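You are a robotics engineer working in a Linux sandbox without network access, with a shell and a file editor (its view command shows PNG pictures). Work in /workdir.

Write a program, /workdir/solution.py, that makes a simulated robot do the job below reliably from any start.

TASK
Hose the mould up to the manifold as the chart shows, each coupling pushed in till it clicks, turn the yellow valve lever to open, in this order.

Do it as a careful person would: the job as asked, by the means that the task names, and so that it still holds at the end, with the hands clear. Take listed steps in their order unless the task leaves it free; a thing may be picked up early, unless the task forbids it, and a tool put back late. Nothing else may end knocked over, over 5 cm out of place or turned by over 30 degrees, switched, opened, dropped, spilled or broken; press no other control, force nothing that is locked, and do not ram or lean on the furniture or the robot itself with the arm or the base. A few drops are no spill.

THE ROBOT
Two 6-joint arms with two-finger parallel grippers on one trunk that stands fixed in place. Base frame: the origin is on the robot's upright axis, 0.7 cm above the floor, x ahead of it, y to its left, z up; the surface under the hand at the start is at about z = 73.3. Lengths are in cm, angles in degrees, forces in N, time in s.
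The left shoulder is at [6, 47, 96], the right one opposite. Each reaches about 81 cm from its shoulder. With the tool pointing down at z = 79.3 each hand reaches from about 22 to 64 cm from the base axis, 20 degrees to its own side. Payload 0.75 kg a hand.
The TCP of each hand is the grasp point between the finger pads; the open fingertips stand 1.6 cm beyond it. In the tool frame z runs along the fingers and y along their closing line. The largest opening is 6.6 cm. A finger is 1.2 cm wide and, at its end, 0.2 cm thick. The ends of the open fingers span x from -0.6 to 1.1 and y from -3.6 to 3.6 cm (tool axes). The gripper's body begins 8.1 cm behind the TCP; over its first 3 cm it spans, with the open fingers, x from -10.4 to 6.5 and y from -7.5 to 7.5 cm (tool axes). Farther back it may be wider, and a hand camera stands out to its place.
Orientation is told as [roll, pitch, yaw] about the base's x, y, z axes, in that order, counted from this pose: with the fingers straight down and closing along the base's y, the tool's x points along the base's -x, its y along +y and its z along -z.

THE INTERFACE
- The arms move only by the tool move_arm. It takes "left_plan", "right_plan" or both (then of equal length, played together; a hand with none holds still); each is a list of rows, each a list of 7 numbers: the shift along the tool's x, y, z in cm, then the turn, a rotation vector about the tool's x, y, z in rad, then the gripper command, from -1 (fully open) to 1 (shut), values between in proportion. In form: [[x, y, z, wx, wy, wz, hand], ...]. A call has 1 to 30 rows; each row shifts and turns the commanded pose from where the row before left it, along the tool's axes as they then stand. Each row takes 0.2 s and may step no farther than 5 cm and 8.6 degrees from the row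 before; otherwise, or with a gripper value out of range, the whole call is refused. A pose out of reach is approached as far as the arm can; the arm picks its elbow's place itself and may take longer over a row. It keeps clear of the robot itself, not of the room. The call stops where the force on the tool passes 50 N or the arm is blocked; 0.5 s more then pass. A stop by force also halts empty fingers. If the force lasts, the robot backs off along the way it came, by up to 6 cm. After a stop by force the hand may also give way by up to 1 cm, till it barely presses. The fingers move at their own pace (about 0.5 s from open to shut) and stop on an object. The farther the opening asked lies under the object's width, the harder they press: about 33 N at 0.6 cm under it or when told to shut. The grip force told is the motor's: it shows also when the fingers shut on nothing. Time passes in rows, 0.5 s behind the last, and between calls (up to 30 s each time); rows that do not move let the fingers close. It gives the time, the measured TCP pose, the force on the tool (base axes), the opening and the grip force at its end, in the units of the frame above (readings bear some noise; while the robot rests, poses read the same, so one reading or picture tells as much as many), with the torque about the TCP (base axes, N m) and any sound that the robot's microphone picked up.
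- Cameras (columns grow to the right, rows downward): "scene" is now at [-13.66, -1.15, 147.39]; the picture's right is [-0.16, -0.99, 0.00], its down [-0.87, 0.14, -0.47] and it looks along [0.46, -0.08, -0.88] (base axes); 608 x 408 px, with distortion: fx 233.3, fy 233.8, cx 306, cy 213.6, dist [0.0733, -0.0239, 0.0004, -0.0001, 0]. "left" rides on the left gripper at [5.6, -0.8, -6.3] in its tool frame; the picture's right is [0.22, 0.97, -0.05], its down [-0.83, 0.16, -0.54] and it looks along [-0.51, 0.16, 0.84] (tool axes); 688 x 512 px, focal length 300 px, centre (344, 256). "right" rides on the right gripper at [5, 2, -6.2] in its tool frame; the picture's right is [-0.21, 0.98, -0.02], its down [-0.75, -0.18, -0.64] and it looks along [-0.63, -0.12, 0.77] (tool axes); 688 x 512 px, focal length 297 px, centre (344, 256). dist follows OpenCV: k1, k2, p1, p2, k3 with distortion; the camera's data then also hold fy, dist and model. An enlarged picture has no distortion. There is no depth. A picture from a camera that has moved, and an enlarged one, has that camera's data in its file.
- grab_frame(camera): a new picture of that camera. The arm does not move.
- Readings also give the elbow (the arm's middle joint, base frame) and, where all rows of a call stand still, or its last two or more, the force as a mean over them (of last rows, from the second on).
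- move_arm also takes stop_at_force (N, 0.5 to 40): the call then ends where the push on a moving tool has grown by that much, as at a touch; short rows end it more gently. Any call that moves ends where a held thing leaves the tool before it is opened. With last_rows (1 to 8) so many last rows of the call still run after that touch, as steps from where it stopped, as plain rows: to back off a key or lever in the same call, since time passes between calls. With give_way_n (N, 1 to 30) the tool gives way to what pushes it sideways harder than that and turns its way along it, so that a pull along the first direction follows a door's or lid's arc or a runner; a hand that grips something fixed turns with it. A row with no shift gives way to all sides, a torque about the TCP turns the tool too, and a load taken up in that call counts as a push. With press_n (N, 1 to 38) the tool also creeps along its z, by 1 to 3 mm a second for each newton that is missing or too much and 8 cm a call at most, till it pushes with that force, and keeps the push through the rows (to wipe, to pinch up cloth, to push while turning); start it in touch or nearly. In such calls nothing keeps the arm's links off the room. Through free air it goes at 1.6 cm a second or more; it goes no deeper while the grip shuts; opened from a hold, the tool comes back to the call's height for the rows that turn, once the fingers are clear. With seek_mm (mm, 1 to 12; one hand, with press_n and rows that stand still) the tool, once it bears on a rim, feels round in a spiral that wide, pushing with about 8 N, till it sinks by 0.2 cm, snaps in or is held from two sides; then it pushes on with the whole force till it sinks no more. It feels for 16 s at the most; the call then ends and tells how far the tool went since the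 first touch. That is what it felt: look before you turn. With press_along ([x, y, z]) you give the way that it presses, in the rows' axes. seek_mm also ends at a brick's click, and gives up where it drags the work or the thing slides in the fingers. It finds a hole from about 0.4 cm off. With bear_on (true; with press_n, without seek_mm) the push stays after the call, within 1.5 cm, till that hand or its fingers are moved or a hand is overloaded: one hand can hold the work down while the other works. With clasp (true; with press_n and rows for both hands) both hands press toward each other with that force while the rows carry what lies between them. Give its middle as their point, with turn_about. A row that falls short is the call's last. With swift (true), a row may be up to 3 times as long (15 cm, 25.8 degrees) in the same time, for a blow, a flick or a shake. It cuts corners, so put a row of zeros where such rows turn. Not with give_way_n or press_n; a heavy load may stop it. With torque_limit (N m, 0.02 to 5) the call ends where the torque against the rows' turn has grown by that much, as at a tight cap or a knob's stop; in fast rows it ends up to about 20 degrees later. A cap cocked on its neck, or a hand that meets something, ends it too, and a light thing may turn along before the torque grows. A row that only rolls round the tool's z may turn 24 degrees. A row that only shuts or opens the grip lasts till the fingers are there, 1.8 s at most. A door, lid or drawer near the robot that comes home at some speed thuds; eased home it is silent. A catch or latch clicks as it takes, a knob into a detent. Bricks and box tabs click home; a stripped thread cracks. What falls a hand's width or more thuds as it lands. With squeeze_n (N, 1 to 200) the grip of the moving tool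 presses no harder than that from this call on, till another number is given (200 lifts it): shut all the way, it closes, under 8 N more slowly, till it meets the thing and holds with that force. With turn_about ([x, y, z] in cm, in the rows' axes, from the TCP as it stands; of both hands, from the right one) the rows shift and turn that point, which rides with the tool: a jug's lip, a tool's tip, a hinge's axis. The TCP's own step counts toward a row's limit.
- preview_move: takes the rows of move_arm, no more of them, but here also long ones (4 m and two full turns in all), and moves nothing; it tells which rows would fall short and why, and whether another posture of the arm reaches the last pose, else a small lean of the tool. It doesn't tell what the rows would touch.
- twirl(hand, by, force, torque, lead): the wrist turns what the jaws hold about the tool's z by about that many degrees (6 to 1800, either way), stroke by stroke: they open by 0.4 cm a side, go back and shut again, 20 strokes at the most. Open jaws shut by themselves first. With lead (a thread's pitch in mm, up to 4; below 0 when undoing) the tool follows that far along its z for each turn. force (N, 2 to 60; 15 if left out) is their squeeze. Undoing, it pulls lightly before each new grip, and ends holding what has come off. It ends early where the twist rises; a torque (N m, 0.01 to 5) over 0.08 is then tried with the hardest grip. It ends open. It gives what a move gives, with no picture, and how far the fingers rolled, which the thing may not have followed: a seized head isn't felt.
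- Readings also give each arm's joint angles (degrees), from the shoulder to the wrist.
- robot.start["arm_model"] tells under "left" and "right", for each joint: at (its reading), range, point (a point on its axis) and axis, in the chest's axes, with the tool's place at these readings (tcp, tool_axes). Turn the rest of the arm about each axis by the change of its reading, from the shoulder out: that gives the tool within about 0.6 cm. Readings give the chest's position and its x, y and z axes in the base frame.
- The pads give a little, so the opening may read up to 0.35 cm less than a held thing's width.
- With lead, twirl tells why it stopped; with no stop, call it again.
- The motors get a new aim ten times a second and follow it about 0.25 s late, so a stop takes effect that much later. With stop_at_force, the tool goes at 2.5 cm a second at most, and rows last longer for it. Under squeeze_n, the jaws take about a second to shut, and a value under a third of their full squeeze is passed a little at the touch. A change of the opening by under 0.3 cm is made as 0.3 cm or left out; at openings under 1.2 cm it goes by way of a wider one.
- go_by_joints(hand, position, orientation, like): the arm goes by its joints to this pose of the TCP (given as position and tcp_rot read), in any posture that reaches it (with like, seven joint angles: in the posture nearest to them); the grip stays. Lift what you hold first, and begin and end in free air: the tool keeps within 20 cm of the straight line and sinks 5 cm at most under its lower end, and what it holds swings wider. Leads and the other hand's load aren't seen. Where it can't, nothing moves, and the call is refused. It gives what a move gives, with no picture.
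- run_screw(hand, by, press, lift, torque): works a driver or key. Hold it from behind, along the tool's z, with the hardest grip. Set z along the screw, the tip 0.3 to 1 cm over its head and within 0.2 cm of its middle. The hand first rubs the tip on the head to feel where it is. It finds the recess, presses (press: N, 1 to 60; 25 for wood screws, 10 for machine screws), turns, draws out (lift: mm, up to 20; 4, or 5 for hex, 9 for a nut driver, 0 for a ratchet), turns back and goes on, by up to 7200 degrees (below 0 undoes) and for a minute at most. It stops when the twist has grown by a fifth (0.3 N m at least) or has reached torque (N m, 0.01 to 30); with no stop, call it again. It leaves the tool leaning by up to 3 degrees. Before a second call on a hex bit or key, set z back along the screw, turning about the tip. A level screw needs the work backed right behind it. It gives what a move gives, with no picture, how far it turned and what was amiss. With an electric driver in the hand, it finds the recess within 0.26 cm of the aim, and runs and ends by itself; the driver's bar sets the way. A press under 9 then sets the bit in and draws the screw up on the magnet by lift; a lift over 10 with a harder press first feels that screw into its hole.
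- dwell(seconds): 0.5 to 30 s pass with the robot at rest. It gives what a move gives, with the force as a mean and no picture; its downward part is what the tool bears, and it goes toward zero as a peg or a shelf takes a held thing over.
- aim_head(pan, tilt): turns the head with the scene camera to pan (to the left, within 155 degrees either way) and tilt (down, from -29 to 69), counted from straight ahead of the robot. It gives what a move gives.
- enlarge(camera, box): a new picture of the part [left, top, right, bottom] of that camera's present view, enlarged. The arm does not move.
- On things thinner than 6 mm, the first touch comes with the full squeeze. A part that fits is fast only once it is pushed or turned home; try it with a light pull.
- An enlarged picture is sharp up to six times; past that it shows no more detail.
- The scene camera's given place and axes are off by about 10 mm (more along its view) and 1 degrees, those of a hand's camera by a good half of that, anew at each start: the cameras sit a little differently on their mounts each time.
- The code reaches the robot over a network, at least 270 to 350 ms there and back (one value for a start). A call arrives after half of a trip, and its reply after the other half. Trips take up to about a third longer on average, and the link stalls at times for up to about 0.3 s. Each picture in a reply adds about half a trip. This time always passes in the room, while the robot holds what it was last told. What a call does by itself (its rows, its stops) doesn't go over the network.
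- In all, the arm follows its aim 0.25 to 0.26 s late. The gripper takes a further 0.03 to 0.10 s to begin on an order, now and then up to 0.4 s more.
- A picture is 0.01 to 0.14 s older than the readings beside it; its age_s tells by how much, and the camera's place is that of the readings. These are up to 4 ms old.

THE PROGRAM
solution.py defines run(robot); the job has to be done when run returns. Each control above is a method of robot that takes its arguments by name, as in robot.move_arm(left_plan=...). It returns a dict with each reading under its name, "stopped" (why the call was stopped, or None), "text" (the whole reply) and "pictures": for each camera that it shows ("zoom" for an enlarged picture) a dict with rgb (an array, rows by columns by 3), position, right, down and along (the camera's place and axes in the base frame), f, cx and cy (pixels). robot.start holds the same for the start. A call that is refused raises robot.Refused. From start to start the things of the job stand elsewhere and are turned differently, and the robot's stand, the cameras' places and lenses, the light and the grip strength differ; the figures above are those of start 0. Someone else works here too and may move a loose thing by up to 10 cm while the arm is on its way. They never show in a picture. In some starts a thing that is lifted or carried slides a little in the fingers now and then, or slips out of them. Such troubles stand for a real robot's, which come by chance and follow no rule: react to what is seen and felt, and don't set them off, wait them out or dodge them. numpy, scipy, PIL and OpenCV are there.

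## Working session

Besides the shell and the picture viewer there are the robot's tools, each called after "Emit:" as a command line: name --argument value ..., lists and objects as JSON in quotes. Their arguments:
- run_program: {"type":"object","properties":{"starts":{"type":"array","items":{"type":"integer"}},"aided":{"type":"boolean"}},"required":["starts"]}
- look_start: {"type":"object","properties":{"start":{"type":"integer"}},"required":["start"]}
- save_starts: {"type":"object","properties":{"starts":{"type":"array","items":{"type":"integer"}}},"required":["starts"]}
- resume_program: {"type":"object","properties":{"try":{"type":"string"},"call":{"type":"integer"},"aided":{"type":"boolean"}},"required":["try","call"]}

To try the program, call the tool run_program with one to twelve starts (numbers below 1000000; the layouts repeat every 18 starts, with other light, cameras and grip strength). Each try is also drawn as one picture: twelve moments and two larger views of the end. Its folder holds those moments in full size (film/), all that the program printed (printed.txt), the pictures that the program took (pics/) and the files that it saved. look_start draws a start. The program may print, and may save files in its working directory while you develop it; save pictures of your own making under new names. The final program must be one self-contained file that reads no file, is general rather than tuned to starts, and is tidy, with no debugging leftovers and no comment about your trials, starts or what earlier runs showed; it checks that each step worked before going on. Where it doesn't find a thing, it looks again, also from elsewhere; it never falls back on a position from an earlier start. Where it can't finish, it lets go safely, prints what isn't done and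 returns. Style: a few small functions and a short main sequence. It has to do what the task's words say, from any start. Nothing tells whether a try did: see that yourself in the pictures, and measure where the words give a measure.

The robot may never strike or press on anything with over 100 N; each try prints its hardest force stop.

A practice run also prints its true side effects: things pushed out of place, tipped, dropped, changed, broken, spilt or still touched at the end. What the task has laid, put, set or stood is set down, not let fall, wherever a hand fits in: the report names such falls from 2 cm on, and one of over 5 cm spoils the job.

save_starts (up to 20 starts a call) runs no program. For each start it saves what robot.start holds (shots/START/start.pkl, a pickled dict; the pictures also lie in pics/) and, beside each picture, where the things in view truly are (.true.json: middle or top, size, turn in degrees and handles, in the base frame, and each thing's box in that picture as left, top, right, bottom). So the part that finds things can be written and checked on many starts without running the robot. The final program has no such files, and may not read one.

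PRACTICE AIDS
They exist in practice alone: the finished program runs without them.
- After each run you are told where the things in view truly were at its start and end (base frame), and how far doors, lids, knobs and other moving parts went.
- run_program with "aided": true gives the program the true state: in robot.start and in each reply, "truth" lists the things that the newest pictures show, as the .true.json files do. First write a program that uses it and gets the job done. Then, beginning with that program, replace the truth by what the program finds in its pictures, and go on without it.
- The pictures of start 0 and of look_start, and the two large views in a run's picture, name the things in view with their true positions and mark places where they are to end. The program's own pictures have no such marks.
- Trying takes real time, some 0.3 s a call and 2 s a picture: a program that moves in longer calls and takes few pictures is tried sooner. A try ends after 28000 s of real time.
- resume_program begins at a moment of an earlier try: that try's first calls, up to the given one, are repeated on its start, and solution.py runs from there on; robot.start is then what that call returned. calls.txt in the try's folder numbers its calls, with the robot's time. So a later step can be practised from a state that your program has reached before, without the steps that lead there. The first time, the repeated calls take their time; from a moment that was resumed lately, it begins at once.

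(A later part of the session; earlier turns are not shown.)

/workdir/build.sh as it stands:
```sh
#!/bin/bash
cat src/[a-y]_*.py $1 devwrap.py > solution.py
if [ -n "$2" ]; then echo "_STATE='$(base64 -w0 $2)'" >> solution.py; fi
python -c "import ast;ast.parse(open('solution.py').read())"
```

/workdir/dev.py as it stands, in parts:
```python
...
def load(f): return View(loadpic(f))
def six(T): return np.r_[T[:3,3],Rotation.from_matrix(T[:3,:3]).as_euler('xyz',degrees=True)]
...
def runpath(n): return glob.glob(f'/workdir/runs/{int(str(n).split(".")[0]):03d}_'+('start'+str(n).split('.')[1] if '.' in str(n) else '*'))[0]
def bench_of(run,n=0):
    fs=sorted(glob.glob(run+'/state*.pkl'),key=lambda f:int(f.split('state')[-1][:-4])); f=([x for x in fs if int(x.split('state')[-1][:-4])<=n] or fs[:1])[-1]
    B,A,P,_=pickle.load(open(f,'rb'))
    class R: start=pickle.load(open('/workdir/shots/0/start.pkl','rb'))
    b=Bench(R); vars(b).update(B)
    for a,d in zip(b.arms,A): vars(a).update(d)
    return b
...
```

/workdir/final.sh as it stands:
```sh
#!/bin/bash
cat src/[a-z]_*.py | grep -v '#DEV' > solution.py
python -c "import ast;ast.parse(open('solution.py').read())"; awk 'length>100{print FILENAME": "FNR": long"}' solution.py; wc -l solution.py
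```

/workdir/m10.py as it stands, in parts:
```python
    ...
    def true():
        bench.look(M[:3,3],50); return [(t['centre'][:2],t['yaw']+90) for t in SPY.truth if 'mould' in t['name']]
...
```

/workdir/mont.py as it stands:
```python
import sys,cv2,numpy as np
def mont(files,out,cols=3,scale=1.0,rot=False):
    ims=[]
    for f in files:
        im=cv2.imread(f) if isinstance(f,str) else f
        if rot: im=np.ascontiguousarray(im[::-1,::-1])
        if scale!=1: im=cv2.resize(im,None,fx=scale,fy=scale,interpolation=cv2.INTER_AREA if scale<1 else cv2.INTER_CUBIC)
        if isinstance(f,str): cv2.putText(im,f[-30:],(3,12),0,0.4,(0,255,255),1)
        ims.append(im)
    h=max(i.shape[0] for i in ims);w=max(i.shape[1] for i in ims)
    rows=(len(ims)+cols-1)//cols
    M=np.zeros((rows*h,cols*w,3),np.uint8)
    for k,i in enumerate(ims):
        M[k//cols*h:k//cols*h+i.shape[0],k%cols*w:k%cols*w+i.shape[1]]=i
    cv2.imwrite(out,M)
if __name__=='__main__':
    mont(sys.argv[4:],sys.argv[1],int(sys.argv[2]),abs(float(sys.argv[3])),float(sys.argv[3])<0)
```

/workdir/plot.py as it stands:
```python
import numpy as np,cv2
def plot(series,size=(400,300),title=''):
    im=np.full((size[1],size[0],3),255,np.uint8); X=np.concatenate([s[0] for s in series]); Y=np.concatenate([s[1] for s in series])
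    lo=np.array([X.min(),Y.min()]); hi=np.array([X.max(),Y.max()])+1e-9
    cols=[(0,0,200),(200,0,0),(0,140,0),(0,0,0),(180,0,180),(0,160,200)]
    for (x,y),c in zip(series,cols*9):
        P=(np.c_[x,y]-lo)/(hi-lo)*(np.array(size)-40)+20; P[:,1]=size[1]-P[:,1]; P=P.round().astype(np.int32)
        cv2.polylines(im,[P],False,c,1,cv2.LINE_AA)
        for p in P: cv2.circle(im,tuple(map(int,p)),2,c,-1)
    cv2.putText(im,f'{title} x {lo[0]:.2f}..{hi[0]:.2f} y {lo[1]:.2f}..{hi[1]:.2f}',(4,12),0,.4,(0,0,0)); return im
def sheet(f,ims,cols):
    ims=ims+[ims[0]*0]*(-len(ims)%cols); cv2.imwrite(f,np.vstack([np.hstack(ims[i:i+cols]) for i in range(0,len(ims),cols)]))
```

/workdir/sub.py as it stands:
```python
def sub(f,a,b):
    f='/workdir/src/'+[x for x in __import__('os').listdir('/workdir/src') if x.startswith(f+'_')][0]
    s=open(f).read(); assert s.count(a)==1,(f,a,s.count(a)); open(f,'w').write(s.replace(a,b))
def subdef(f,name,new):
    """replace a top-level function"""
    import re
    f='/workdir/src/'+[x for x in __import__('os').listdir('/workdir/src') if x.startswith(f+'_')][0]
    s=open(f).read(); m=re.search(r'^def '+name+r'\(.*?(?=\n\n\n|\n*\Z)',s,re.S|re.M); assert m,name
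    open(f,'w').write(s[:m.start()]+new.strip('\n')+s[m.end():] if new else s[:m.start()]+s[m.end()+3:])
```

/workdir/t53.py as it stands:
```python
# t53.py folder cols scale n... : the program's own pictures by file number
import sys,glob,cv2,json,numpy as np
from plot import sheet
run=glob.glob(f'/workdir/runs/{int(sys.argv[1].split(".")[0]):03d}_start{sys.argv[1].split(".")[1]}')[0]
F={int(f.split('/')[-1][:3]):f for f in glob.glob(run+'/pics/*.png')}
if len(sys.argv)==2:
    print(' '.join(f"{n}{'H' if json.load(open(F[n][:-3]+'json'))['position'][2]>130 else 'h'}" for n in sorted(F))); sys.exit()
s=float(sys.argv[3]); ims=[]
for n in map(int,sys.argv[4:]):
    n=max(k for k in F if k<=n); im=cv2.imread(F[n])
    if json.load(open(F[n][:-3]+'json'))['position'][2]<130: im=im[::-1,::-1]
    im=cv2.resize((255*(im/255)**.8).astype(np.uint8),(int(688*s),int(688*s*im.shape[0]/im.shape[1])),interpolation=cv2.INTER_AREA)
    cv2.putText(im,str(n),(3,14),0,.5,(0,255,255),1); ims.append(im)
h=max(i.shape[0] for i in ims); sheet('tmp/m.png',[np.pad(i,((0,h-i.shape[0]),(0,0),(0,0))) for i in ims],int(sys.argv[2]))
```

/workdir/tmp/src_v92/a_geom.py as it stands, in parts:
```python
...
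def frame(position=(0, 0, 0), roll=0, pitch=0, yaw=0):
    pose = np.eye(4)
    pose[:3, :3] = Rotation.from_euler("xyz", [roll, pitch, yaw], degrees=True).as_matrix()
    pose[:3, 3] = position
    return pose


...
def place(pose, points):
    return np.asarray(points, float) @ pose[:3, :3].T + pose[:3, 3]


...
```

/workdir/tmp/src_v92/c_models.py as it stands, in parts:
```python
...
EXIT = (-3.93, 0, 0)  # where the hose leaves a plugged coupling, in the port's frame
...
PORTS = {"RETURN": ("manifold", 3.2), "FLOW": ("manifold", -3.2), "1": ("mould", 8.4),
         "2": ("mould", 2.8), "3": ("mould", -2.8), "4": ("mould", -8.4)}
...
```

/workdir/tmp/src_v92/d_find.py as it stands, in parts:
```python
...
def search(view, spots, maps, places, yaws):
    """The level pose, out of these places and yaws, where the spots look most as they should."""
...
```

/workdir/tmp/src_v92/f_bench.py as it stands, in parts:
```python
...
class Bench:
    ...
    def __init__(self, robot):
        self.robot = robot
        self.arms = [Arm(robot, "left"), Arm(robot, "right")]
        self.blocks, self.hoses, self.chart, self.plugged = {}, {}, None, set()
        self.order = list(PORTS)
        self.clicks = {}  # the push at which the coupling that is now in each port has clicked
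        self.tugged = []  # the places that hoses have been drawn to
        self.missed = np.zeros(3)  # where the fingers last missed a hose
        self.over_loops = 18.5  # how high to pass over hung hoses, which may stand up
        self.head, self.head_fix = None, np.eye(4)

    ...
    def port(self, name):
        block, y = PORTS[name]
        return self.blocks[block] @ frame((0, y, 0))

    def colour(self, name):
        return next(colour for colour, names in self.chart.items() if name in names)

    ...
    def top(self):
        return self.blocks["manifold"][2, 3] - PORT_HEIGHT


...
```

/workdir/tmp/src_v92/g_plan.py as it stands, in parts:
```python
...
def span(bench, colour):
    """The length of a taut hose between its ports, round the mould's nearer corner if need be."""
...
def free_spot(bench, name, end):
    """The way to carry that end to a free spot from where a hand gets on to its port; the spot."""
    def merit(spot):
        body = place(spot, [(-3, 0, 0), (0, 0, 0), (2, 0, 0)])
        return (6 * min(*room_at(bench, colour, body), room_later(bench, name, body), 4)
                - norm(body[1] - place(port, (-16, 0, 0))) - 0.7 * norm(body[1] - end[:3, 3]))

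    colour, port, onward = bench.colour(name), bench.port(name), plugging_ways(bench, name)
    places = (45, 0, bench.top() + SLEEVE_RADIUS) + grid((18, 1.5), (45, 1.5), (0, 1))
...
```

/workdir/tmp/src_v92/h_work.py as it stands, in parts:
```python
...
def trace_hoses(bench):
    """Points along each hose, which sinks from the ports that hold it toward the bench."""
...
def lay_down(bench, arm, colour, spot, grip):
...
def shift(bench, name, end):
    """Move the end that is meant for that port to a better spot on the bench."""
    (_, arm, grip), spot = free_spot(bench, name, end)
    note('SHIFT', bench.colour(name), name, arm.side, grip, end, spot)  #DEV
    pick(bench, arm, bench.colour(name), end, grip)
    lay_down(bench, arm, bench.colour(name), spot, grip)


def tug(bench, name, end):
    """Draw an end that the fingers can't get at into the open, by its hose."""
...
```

```bash
cd /workdir && ls runs/111_start908/film; sed -n '228,262p' runs/111_start908/calls.txt | cut -c1-170
```

```text
00_0s.png
01_37s.png
02_82s.png
03_129s.png
04_180s.png
05_251s.png
06_349s.png
07_481s.png
08_667s.png
09_781s.png
10_914s.png
11_1065s.png
228 455.7 s enlarge
229 463.0 s move_arm
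230 463.4 s grab_frame
231 467.3 s move_arm
232 467.7 s grab_frame
233 470.0 s move_arm
234 470.4 s grab_frame
235 471.9 s move_arm
236 474.0 s move_arm
237 475.2 s move_arm
238 481.4 s move_arm
239 483.4 s move_arm
240 484.8 s move_arm
241 487.0 s move_arm
242 489.3 s move_arm
243 491.8 s move_arm
244 494.2 s go_by_joints
245 494.6 s enlarge
246 495.3 s enlarge
247 496.1 s enlarge
248 497.1 s enlarge
249 504.2 s move_arm
250 504.6 s grab_frame
251 508.3 s move_arm
252 508.6 s grab_frame
253 510.9 s move_arm
254 511.3 s grab_frame
255 512.8 s move_arm
256 514.9 s move_arm
257 516.2 s move_arm
258 522.5 s move_arm
259 524.3 s move_arm
260 525.8 s move_arm
261 528.0 s move_arm
262 530.1 s move_arm
```

```bash
cd /workdir && cat > solution.py <<'E'
def run(robot):
    def show(tag):
        r=robot.grab_frame(camera='left')
        print(tag,[(t['centre'],t['yaw']) for t in r['truth'] if t['name']=='black coupling'])
    g=1-2*4/6.6
    print(robot.start['left_position'],robot.start['left_tcp_rot'],robot.start['left_wrist_force'])
    show('held'); robot.enlarge(camera='scene',box=[200,120,420,270])
    robot.move_arm(left_plan=[[0,0,0,0,0,0,g]]*2); show('open')
    robot.move_arm(left_plan=[[0,0,-0.8,0,0,0,g]]*4); show('up3')
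    robot.move_arm(left_plan=[[0,0,-2,0,0,0,g]]*5); show('up13'); robot.enlarge(camera='scene',box=[200,120,420,270])
E
```

```text
(no output)
```

Emit:
resume_program --try "111_start908" --call 240 --aided true

```text
start 908: the program ran to its end; ended at 494 s after 9 calls; force stops 0; side effects: none; picture: runs/112_start908/film.png
truly, at the start (base frame, cm): black hose middle [31.3, 29.0, 73.9]; black coupling middle [41.8, 36.3, 74.2], turned -76.0 degrees; black coupling middle [41.4, 22.6, 74.2], turned -96.0 degrees; red hose middle [28.6, -4.4, 73.8]; red coupling middle [35.8, 9.4, 74.2], turned -73.0 degrees; red coupling middle [42.3, -9.2, 74.2], turned -58.0 degrees; blue hose middle [36.1, -35.1, 73.8]; blue coupling middle [42.6, -24.6, 74.2], turned -73.0 degrees; blue coupling middle [49.7, -39.3, 74.2], turned -79.0 degrees; yellow valve lever middle [52.5, 13.1, 83.3], turned to 0.0 degrees (shut 0.0, open 90.0); steel mould middle [59.8, -13.0, 78.6], turned -145.0 degrees
truly, at the end (base frame, cm): black hose middle [39.2, 1.6, 75.7]; black coupling middle [40.9, 14.2, 74.2], turned -61.0 degrees; black coupling middle [52.3, -7.4, 78.9], turned -143.0 degrees; red hose middle [27.5, -3.0, 73.8]; red coupling middle [34.4, 11.3, 74.2], turned -62.0 degrees; red coupling middle [40.3, -5.3, 74.2], turned -46.0 degrees; blue hose middle [46.0, 0.1, 76.5]; blue coupling middle [61.4, -0.9, 78.9], turned -142.0 degrees; blue coupling middle [41.1, -14.6, 74.3], turned -162.0 degrees; yellow valve lever middle [52.5, 13.1, 83.3], turned to 0.0 degrees (shut 0.0, open 90.0); steel mould middle [59.8, -13.0, 78.6], turned -145.0 degrees
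truly, parts that move: yellow valve lever turns from 0 (shut) to 90 (open) degrees: 0 at the start, 0 to 0 on the way, 0 at the end
[35.2, 1.63, 76.34] [-0.3, -22.9, -50.1] [0.7, 1.0, 4.6]
held [([35.4, 1.6, 75.2], -135.0), ([52.3, -7.4, 78.9], -143.0)]
open [([37.1, 1.7, 74.2], -80.0), ([52.3, -7.4, 78.9], -143.0)]
up3 [([40.9, 14.2, 74.2], -61.0), ([52.3, -7.4, 78.9], -143.0)]
up13 [([40.9, 14.2, 74.2], -61.0), ([52.3, -7.4, 78.9], -143.0)]
```

```bash
cd /workdir && cat > tmp/ed.py <<'E'
from sub import *
sub('f','''        self.missed =''','''        self.laid = {name: [] for name in PORTS}  # the spots that each end has been moved to
        self.missed =''')
sub('g','''- 0.7 * norm(body[1] - end[:3, 3]))
''','''- 0.7 * norm(body[1] - end[:3, 3])
                - 3 * sum(norm(body[1] - tried) < 5 for tried in bench.laid[name]) ** 2)
''')
sub('h','''    lay_down(bench, arm, bench.colour(name), spot, grip)

''','''    lay_down(bench, arm, bench.colour(name), spot, grip)
    bench.laid[name].append(spot[:3, 3])

''')
E
PYTHONPATH=. python tmp/ed.py; cat > t124.py <<'E'
from dev import *
np.set_printoptions(precision=1)
run=runpath('110.62'); b=bench_of(run,213); b.plugged={'1','3'}
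v=load(glob.glob(runpath('111.908')+'/pics/266*.png')[0]); v.pose=frame((1,-1.5,0))@v.pose; b.look=lambda *a:v; trace_hoses(b)
end=frame((40.5,14,b.top()+.8),yaw=28)
for i in range(6):
    w,s=free_spot(b,'2',end); print(w.arm.side,six(s)); b.laid['2'].append(s[:3,3])
E
python t124.py; grep -n "NARROWEST_LOOP =" src/*; for s in 926 944 962; do python t53.py 111.$s | tr ' ' '\n' | grep -c H; done
```

```text
left [ 34.5   1.5  74.5   0.    0.  -50. ]
left [ 34.5   1.5  74.5   0.    0.  -50. ]
left [ 31.5  -3.   74.5   0.    0.  -20. ]
left [ 31.5  -3.   74.5   0.    0.  -20. ]
left [ 34.5   1.5  74.5   0.    0.  -50. ]
left [ 28.5   1.5  74.5   0.    0.  -20. ]
src/c_models.py:12:NARROWEST_LOOP = 15  # an end that is laid down nearer to its hose's port springs away
71
51
55
```

```bash
cd /workdir && sed -n 1,24p src/c_models.py; cat t111.py; python - <<'E'
import json,glob
f=sorted(glob.glob('/workdir/shots/6/pics/*scene*.true.json'))[0]
for t in json.load(open(f)) if isinstance(json.load(open(f)),list) else json.load(open(f))['things']:
    if 'hose' in t['name'] or 'mould' in t['name'] or 'mani' in t['name']: print({k:v for k,v in t.items() if k!='box'})
E
```

```text
# ---------------------------------------------------------------- shapes of the things

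PORT_HEIGHT = 5.5
SLEEVE_RADIUS = 0.9
SLEEVE = list(product((-0.6, 0, 0.6), (-0.55, 0, 0.55), [0]))
COLLAR, TIP = 1.73, 2.99
EXIT = (-3.93, 0, 0)  # where the hose leaves a plugged coupling, in the port's frame
HELD_WITHIN = 10.5  # a coupling so near to a camera is between the fingers
LONGEST_HOSE = 43
NARROWEST_LOOP = 15  # an end that is laid down nearer to its hose's port springs away
# Cylinders (from, to, radius, colour): tip, collar, sleeve, ferrule and hose.
COUPLING = [(COLLAR, TIP, 0.41, "brass"), (1.24, COLLAR, 0.805, "brass"),
            (-1.24, 1.24, SLEEVE_RADIUS, None), (-2.2, -1.24, 0.6, "white"),
            (-4.2, -2.2, 0.45, "white")]
# Left to right, as on the chart: the block of each port and its y there.
PORTS = {"RETURN": ("manifold", 3.2), "FLOW": ("manifold", -3.2), "1": ("mould", 8.4),
         "2": ("mould", 2.8), "3": ("mould", -2.8), "4": ("mould", -8.4)}
# Each block as boxes between two corners: body, valve stem and shut lever; body and top plate.
SOLIDS = {"manifold": [((0, -6.2, -6), (5.5, 6.2, 2.3)), ((1.9, -4, 0), (3.5, 0, 4.2)),
                       ((2, -1.1, 0), (3.4, 4.5, 5.3))],
          "mould": [((0, -11.5, -6), (14, 11.5, 2.1)), ((2.8, -13, -6), (15, 13, 4.7))]}

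from dev import *
import re,time
D={}
for r in sorted(glob.glob('/workdir/runs/*')):
    if glob.glob(r+'/state*.pkl') and int(r[14:17])>45: D[int(re.search(r'start(\d+)',r)[1])%18]=r
for L in sorted(D):
    b=bench_of(D[L]); b.plugged=set(); t=time.time(); print(L,plugging_order(b),round(time.time()-t,1))
{'name': 'black hose', 'centre': [29.9, 19.3, 74.6], 'corners': [[36.9, 21.4, 74.9], [25.4, 23.6, 74.4], [24.2, 17.6, 74.4], [38.5, 14.7, 74.9]], 'top_z': 74.9}
{'name': 'red hose', 'centre': [27.2, -6.4, 74.5], 'corners': [[36.2, -18.2, 74.9], [35.9, 5.8, 74.9], [23.2, 0.1, 74.4], [26.6, -16.7, 74.4]], 'top_z': 74.9}
{'name': 'blue hose', 'centre': [24.8, -28.5, 74.5], 'corners': [[34.0, -23.6, 74.9], [20.9, -23.2, 74.4], [19.8, -31.6, 74.4], [30.4, -40.0, 74.9]], 'top_z': 74.9}
```

```bash
cd /workdir && cat > t125.py <<'E'
from dev import *
import re
np.set_printoptions(precision=1)
D={}
for r in sorted(glob.glob('/workdir/runs/*')):
    if glob.glob(r+'/state*.pkl') and int(r[14:17])>25: D[int(re.search(r'start(\d+)',r)[1])%18]=r
for L in sorted(D):
    b=bench_of(D[L]); e=[place(b.port(n),EXIT) for n in b.chart['red']]
    print(L,D[L][14:],b.chart['red'],'straight %.1f round %.1f'%(norm(e[0]-e[1]),span(b,'red')),'mould',six(b.blocks['mould'])[[0,1,5]],'manif',six(b.blocks['manifold'])[[0,1,5]],'RET in mould',place(inv(b.blocks['mould']),e[0])[:2])
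E
python t125.py
```

```text
0 095_start558 ['RETURN', '4'] straight 39.6 round 39.6 mould [ 56.3 -17.2  24.8] manif [51.1  9.1  5.9] RET in mould [ 3.6 30.4]
1 091_start541 ['RETURN', '4'] straight 35.3 round 35.3 mould [ 53.5 -14.7   0.4] manif [52.5  9.1  2.3] RET in mould [-4.8 26.9]
2 091_start542 ['RETURN', '4'] straight 35.1 round 35.1 mould [ 51.3 -25.2  -9.3] manif [49.7 -1.2 -3.7] RET in mould [-9.6 26.2]
3 091_start543 ['RETURN', '4'] straight 37.9 round 37.9 mould [ 49.  -10.7  11.6] manif [47.8 14.5 -6.2] RET in mould [ 1.1 29.2]
4 095_start580 ['RETURN', '4'] straight 37.6 round 37.6 mould [ 49.5 -24.1  13.2] manif [49.8  1.4  4.2] RET in mould [ 2.7 28.6]
5 083_start455 ['RETURN', '4'] straight 38.2 round 38.2 mould [ 57.  -15.6  35.2] manif [44.3  5.6  0.7] RET in mould [ 0.4 29.5]
6 076_start132 ['RETURN', '4'] straight 42.9 round 48.3 mould [ 59.2 -18.5  71.9] manif [48.1  8.9  0.2] RET in mould [24.4 23.8]
7 095_start547 ['RETURN', '4'] straight 39.7 round 39.9 mould [ 59.  -25.1  38.8] manif [48.8 -1.   2.1] RET in mould [ 5.9 30.1]
8 110_start62 ['RETURN', '4'] straight 22.6 round 22.6 mould [ 54.8  -6.8 -54.9] manif [49.2 11.4  6.2] RET in mould [-22.8   4.1]
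9 083_start459 ['RETURN', '4'] straight 37.5 round 37.5 mould [ 56.7 -24.7   9.6] manif [51.6 -0.3 -6.5] RET in mould [-3.7 29.1]
10 076_start136 ['RETURN', '4'] straight 43.0 round 44.1 mould [ 59.9 -22.2  50.5] manif [48.4  4.7  2. ] RET in mould [13.3 31. ]
11 074_start137 ['RETURN', '4'] straight 42.4 round 44.8 mould [ 53.7 -19.   42.8] manif [51.2 10.3 -0.1] RET in mould [17.4 28.2]
12 101_start660 ['RETURN', '4'] straight 32.5 round 32.5 mould [ 50.1 -20.4 -25. ] manif [50.9  2.1 -7.1] RET in mould [-13.5  22.7]
13 095_start625 ['RETURN', '4'] straight 38.4 round 39.8 mould [ 44.4 -27.   26.7] manif [46.7 -1.2 -1.2] RET in mould [11.7 26.7]
14 091_start554 ['RETURN', '4'] straight 32.8 round 32.8 mould [ 47.8 -16.  -13.7] manif [46.7  6.2 -2.5] RET in mould [-10.8  23.7]
15 076_start141 ['RETURN', '4'] straight 44.1 round 48.0 mould [ 57.4 -15.5  58.1] manif [49.8 14.2 -4.2] RET in mould [22.2 27.1]
16 091_start556 ['RETURN', '4'] straight 31.1 round 31.1 mould [ 50.9 -17.7 -15.3] manif [46.9  3.5  5. ] RET in mould [-14.2  21. ]
17 091_start557 ['RETURN', '4'] straight 26.9 round 26.9 mould [ 54.3  -9.1 -27.1] manif [46.9  8.3 -4.9] RET in mould [-19.4  13.6]
```

```bash
cd /workdir && ls m*.py; grep -l "mould" m*.py; for f in $(grep -l "mould" m*.py | grep -v "mk.py\|mont"); do echo "== $f"; head -40 $f; done | cut -c1-170 | head -120
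```

```text
m1.py
m10.py
m11.py
m2.py
m20.py
m3.py
m4.py
m5.py
m6.py
m7.py
m8.py
m9.py
mk.py
mont.py
m10.py
m3.py
m4.py
m5.py
m6.py
mk.py
== m10.py


def bear(self, pose, point, force):
    joints, now = self.angles(), self.pose()
    rates = np.array([untwist(inv(now) @ self.pose_at(joints + d)) for d in 1e-4 * np.eye(6)]) * 1e4
    missing = [force + self["wrist_force"],
               np.cross(point - now[:3, 3], force) + np.multiply(self["torque"], 100)]
    ahead = self.joints(self.aim) + self.offsets - joints
    ahead += 0.7 * rates @ np.ravel(missing @ now[:3, :3]) / STIFFNESS
    ahead += self.joints(pose) - joints
    note('lag', np.degrees(ahead))
    self.move(self.pose_at(joints + ahead.clip(-MOST_LAG, MOST_LAG)), step=0.4, rest=2)


def run(robot):
    bench = restored(robot)
    if bench is None:
        bench = Bench(robot); survey(bench); snapshot(bench)
    L,R=bench.arms; M=bench.blocks['mould']; Q=M[:3,:3]
    print('span',span(bench,'red'))
    def out(a,tip): return frame(tip,yaw=heading(pointing(tip,tip-a.shoulder)))
    def inplane(a,tip): return out(a,tip)@frame(pitch=-80 if a is L else -24)@frame(yaw=90*(a is L))@frame(-FINGERTIP)
    PL,PR=inplane(L,place(M,(4.4,11.8,3.4))),inplane(R,place(M,(0,9.7,0)))
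    tip=lambda a: place(a.pose(),FINGERTIP)
    def got(a): return -out(a,tip(a))[:3,:3].T@a['wrist_force']
    def show(a): return f"{place(inv(M),tip(a)).round(1)} {got(a).round().astype(int)} {round(norm(got(a)))} {(a.reply['stopped'] or '')[28:50]}"
    def true():
        bench.look(M[:3,3],50); return [(t['centre'][:2],t['yaw']+90) for t in SPY.truth if 'mould' in t['name']]
    L.grip(6); L.swing(raised(PL@frame((0,0,6)),14))
    L.lead=np.zeros(6); L.move(PL@frame((0,0,6))); L.ease(PL@frame((0,0,3)),learn=1); L.ease(PL); L.grip(0); print(show(L),L['opening'])
    R.jaws=0; R.lead=np.zeros(6); back=lambda d: frame(-d*Q[:,0])@PR
    R.move(raised(back(5),14),back(5)); R.ease(back(2),learn=1); R.ease(back(0)); print(show(R))
    start=tip(L); want={L:unit(np.array([-36,4,28])),R:.93*unit(np.array([44,4,6]))}; F=15
    for i in range(24):
        before=tip(L)
        try:
            for a in (R,L): bear(a,inplane(a,tip(a)),tip(a),out(a,tip(a))[:3,:3]@want[a]*F)
        except Stopped:
            print('STOP',show(L),'|',show(R))
            for a in (L,R): a.aim=frame(a['position'],*a['tcp_rot'])
== m3.py

def run(robot):
    bench=restored(robot); L,R=bench.arms; M=bench.blocks['mould']
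    def tr():
        v=bench.look(M[:3,3],40); p,h=fit(v,M,SHAPES['mould'].outline,1.2,(2,2,.02,.1,.1,6)); print('seen',six(inv(M)@p),h.mean())
    tr()
    at={R:lambda x,z: M@frame((x,10.3,z-.5),pitch=-25), L:lambda x,z: M@frame((13,13,3.6),yaw=-90)@frame((x,0,z),pitch=-50)}
    way={R:M[:3,:3]@(.92,.38,0),L:M[:3,:3]@(.4,-.92,0)}
    for a in(R,L):
        print(a.spare(at[a](-1,0)),clearance(bench,place(at[a](-4,0),hand_points(0))))
        a.jaws=0; a.move(at[a](-5,15),at[a](-4,2)); a.lead=np.zeros(6); a.ease(at[a](-2.5,0),learn=1); a.ease(at[a](-.8,0))
    F={R:15,L:15}; T={a:a.pose() for a in(R,L)}
    for i in range(9):
        for a in(R,L):
            try: a.press(T[a],T[a][:3,3],F[a]*way[a])
            except Stopped: print(a.reply['stopped'][:90]); F[a]-=25
            f=norm(a['wrist_force']); 
            if i%2==0: print(a.side,round(F[a]),six(inv(M)@a.pose())[:3],M[:3,:3].T@a['wrist_force'])
            F[a]+=np.clip(.5*(47-f),-5,9)
    for a in(R,L): a.move(at[a](-3,0),at[a](-5,15),step=1); a.go_home()
    tr()
== m4.py

ATTEMPTS=6
def run(robot):
    bench=restored(robot); L,R=bench.arms; M=bench.blocks['mould']; Q=M[:3,:3]; a=R
    def tr():
        v=bench.look(M[:3,3],45); p=find_block(v,'mould',M@frame((1,0,0),yaw=-5),3,1); print('seen',p is not None and six(inv(M)@p))
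    NAIL=(0.05,0,-1.4); Y,Z=10,0
    at=lambda p,t: M@frame(p,pitch=-t)@frame(np.negative(NAIL))
    t=16; a.jaws=0; a.move(at((-4,Y,14),t),at((-4,Y,Z+1),t)); a.lead=np.zeros(6); a.ease(at((-2.3,Y,Z),t),learn=1); a.ease(at((-.3,Y,Z),t)); a.lead*=0
    S=np.array([-1,1,-1])
    for i in range(7):
        way=a.pose()[:3,:3].T@Q@unit(np.array((1,.15,.2)))*S
        rows=[[0,0,0,0,-.012*(i>0),0,1]]*(6 if i else 15)
        a.reply=robot.move_arm(right_plan=rows,press_n=36,press_along=way.tolist(),turn_about=(NAIL*S).tolist())
        got=-Q.T@a['wrist_force']; print(a.reply['time'],place(inv(M)@a.pose(),NAIL),round(six(inv(M)@a.pose())[4],1),got.round(),Q.T@a['torque'],a['joint angles'][1::2],
        if i==1: print([l for l in a.reply['text'].split('\n') if not l.startswith(('left_','right_','chest','head'))])
        if a.reply['stopped']: break
    robot.move_arm(right_plan=[[*(a.pose()[:3,:3].T@Q@(-1,0,.3)*S),0,0,0,1]]*10+[[*(a.pose()[:3,:3].T@(0,0,2)*S),0,0,0,1]]*6); a.go_home()
    tr()
== m5.py

def run(robot):
    bench=restored(robot); L,R=bench.arms; M=bench.blocks['mould']; Q=M[:3,:3]; a=R; S=np.array([-1,1,-1])
    at=lambda y,z: M@frame((1.2,y,z),yaw=-90)@frame(pitch=-20)@frame(-FINGERTIP)
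    print(a.spare(at(12,0)))
    a.jaws=0; a.move(at(17,16),at(17,1)); a.lead=np.zeros(6); a.ease(at(14,.5),learn=1); a.ease(at(11.5,.5))
    def show(t): print(t,a.reply['time'],place(inv(M)@a.pose(),FINGERTIP),(-Q.T@a['wrist_force']).round(1),(a.reply['stopped'] or '')[:90],{k:v for k,v in a.reply.items()
    show('touch')
    def pn(n,F,**k):
        way=a.pose()[:3,:3].T@Q@(0,-1,0)*S
        a.reply=robot.move_arm(right_plan=[[0,0,0,0,0,0,1]]*n,press_n=F,press_along=way.tolist(),**k); show(f'press {k}')
    for i in range(3): pn(20,24)
    print([l for l in a.reply['text'].split('\n') if not l.startswith(('left_','right_','chest','head'))])
    a.reply=robot.dwell(seconds=1); show('dwell')
    for i in range(2): pn(20,24,bear_on=True)
    a.reply=robot.dwell(seconds=1); show('dwell')
    a.reply=robot.move_arm(right_plan=[[*(a.pose()[:3,:3].T@Q@(0,1.5,0)*S),0,0,0,1]]*10+[[*(a.pose()[:3,:3].T@(0,0,2)*S),0,0,0,1]]*6); show('off'); a.go_home()
== m6.py


def run(robot):
    bench=restored(robot); L,R=bench.arms; M=bench.blocks['mould']; Q=M[:3,:3]
    def inplane(a,tip): return frame(tip,0,-85 if a is L else -26,heading(pointing(tip,tip-a.shoulder)))@frame(yaw=-90*(a is L))@frame(-FINGERTIP)
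    PL,PR=inplane(L,place(M,(5.8,11.7,3.5))),inplane(R,place(M,(0,10.2,1)))
    def got(a): return -Q.T@a['wrist_force']
    def show(a): return f"{place(inv(M)@a.pose(),FINGERTIP).round(1)} {got(a).round().astype(int)} {round(norm(got(a)))} {(a.reply['stopped'] or '')[28:50]}"
    L.grip(6); L.swing(raised(PL@frame((0,0,6)),14))
    L.lead=np.zeros(6); L.move(PL@frame((0,0,6))); L.ease(PL@frame((0,0,3)),learn=1); L.ease(PL); L.grip(0); print(show(L),L['opening'])
    R.jaws=0; R.lead=np.zeros(6); back=lambda d: frame(-d*Q[:,0])@PR
    R.move(raised(back(5),14),back(5)); R.ease(back(2),learn=1); R.ease(back(0)); print(show(R))
    start=place(R.pose(),FINGERTIP); F={L:np.zeros(3),R:np.zeros(3)}; want={L:np.array([13,5,44]),R:np.array([41,8,7])}
    for i in range(22):
        for a in (L,R):
            tip=place(a.pose(),FINGERTIP); e=want[a]-got(a)
            if a is R and i<4: e=e*(1,0,0)
            F[a]+=(.6 if norm(e)>10 else .3)*e*min(1,24/norm(e))
```

```bash
cd /workdir && cp -r src tmp/src_v93 && ./final.sh && cp solution.py tmp/final_v11.py && diff tmp/final_v9.py solution.py | grep '^>' | cut -c1-102; python -m pyflakes solution.py 2>&1 | head; sed -n 1,32p solution.py
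```

```text
1600 solution.py
> from copy import copy
> HELD_WITHIN = 10.5  # a coupling so near to a camera is between the fingers
>     spots, edges = [((8.5, 0, 5.1), "light", -0.9)], []
>     for radius, weight in ((1.9, 0.7), (4.2, -0.7)):
>     """The edges of a coupling that show from `eye`.
> 
>     In the fingers' shade the side of a black sleeve also stands out from its end face.
>     """
>             facing, shaded = side * (eye[0] - x) > 0, shade == "black" and norm(eye) < HELD_WITHIN
>             edges.append([field[~near | shaded if facing else near] for field in rim])
> SIDEWAYS_FORCE = 15  # the most that the first joint gives, in N
>     def outward(self, pose):
>         """How far that pose's x points away from the shoulder; only that way is the arm stiff."""
>         return unit((pose[:3, 3] - self.shoulder) * FLAT) @ pose[:3, 0]
> 
>     def pressing(self, pose, point, force):
>         """The command, past `pose`, at which the hand exerts that force at `point`."""
>         return self.pose_at(self.angles() + ahead.clip(-MOST_LAG, MOST_LAG))
> 
>     def press(self, point, force, *poses, step=0.6):
>         self.move(*(self.pressing(pose, point, force) for pose in poses), step=step)
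>         self.order = list(PORTS)
>         self.laid = {name: [] for name in PORTS}  # the spots that each end has been moved to
>         self.missed = np.zeros(3)  # where the fingers last missed a hose
> # How far it may lean sideways, and how welcome that is; the far leans are a last resort.
> ROLLS = {roll: 1 - abs(roll) / 100 if abs(roll) < 40 else 0.01
>          for roll in (-56, -52, *range(-48, 49, 6), 52, 56)}
>         return min(comfort(bench, arm, end @ frame(roll=roll) @ inv(grip)) for end in ends)
>     return max((worst(roll) * welcome, roll) for roll, welcome in ROLLS.items())
>     """Ports that others would bar, the mould's own loop from the right, the rest from the left."""
>         filled = copy(bench)
>         filled.plugged = set(PORTS) - {name}
>         try:
>             plugging_ways(filled, name)
>         except Failed:
>             return -len(PORTS)
>     order, room = bench.order, np.inf
>                 - norm(body[1] - place(port, (-16, 0, 0))) - 0.7 * norm(body[1] - end[:3, 3])
>                 - 3 * sum(norm(body[1] - tried) < 5 for tried in bench.laid[name]) ** 2)
>     apart = (distance(own, end) > 4) & (distance(own, bench.missed) > 2)
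>     for i in np.flatnonzero(apart & (own[:, 2] < bench.top() + 2))[::2]:
>     Where the arm is soft, a deep run slides off.
>     run_up(bench, arm, name, roll, drifted, np.clip(1.8 * arm.outward(port) ** 2, 0.2, 0.9))
>         arm.press(port[:3, 3], 5 * port[:3, 0], arm.pose())
> def rock(arm, port, pose, grip):
>     """Walk the coupling in by rocking it about the port's mouth, where the arm is too weak."""
>     mouth = grip @ frame((TIP - 0.8, 0, 0))
>     poses = [pose @ mouth @ frame(yaw=yaw) @ inv(mouth) for yaw in (5, -5, 5, -5, 0)]
>     arm.press(port[:3, 3], SIDEWAYS_FORCE * port[:3, 0], *poses, step=3.3)
> 
> 
>         advanced = port @ frame((tip_in(bench, arm, name, grip)[0] - entered, 0, 0))
>             if force < SIDEWAYS_FORCE or arm.outward(port) > 0.2:
>                 arm.press(port[:3, 3], force * port[:3, 0], advanced @ frame(roll=wiggle) @ start)
>             else:
>                 rock(arm, port, advanced @ start, grip)
>     bench.laid[name].append(spot[:3, 3])
>     if arm["opening"] < 0.3:
>         bench.missed = hold[:3, 3]
>         raise Failed(f"the {bench.colour(name)} hose was not gripped")
>     """The port of a half-plugged hose whose free end is about to be shut in, else this port."""
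>     for port in PORTS:
>         if port not in bench.plugged and bench.anchors(bench.colour(port)):
>             end = bench.hoses[bench.colour(port)][-1]
>             if room_later(bench, port, end) < 1 or clearances(bench, end) < 3:
>                 return port
>     return name
>     bench.order = plugging_order(bench)
>     past = {name: [] for name in bench.order if servable(bench, name)}
>         arm.press(place(goal, FINGERTIP), force * onward, goal, step=0.2)
python3.13: No module named pyflakes
"""Hose the mould up to the manifold as the chart shows, then open the valve.

Lengths are in cm, poses are 4x4 matrices. A block's frame lies in the middle of its
row of ports, with x into the ports and z up. A coupling's frame lies in the middle
of its sleeve, with x toward its tip.
"""
from collections import namedtuple
from contextlib import suppress
from copy import copy
from functools import partial
from itertools import combinations, product
from operator import itemgetter

import cv2
import numpy as np
from numpy.linalg import inv, norm
from scipy import ndimage
from scipy.optimize import least_squares
from scipy.sparse.csgraph import dijkstra
from scipy.spatial import KDTree
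from scipy.spatial.transform import Rotation


class Failed(Exception):
    """A step did not work."""


class Stopped(Failed):
    """A move ended early."""


# ---------------------------------------------------------------- geometry
```

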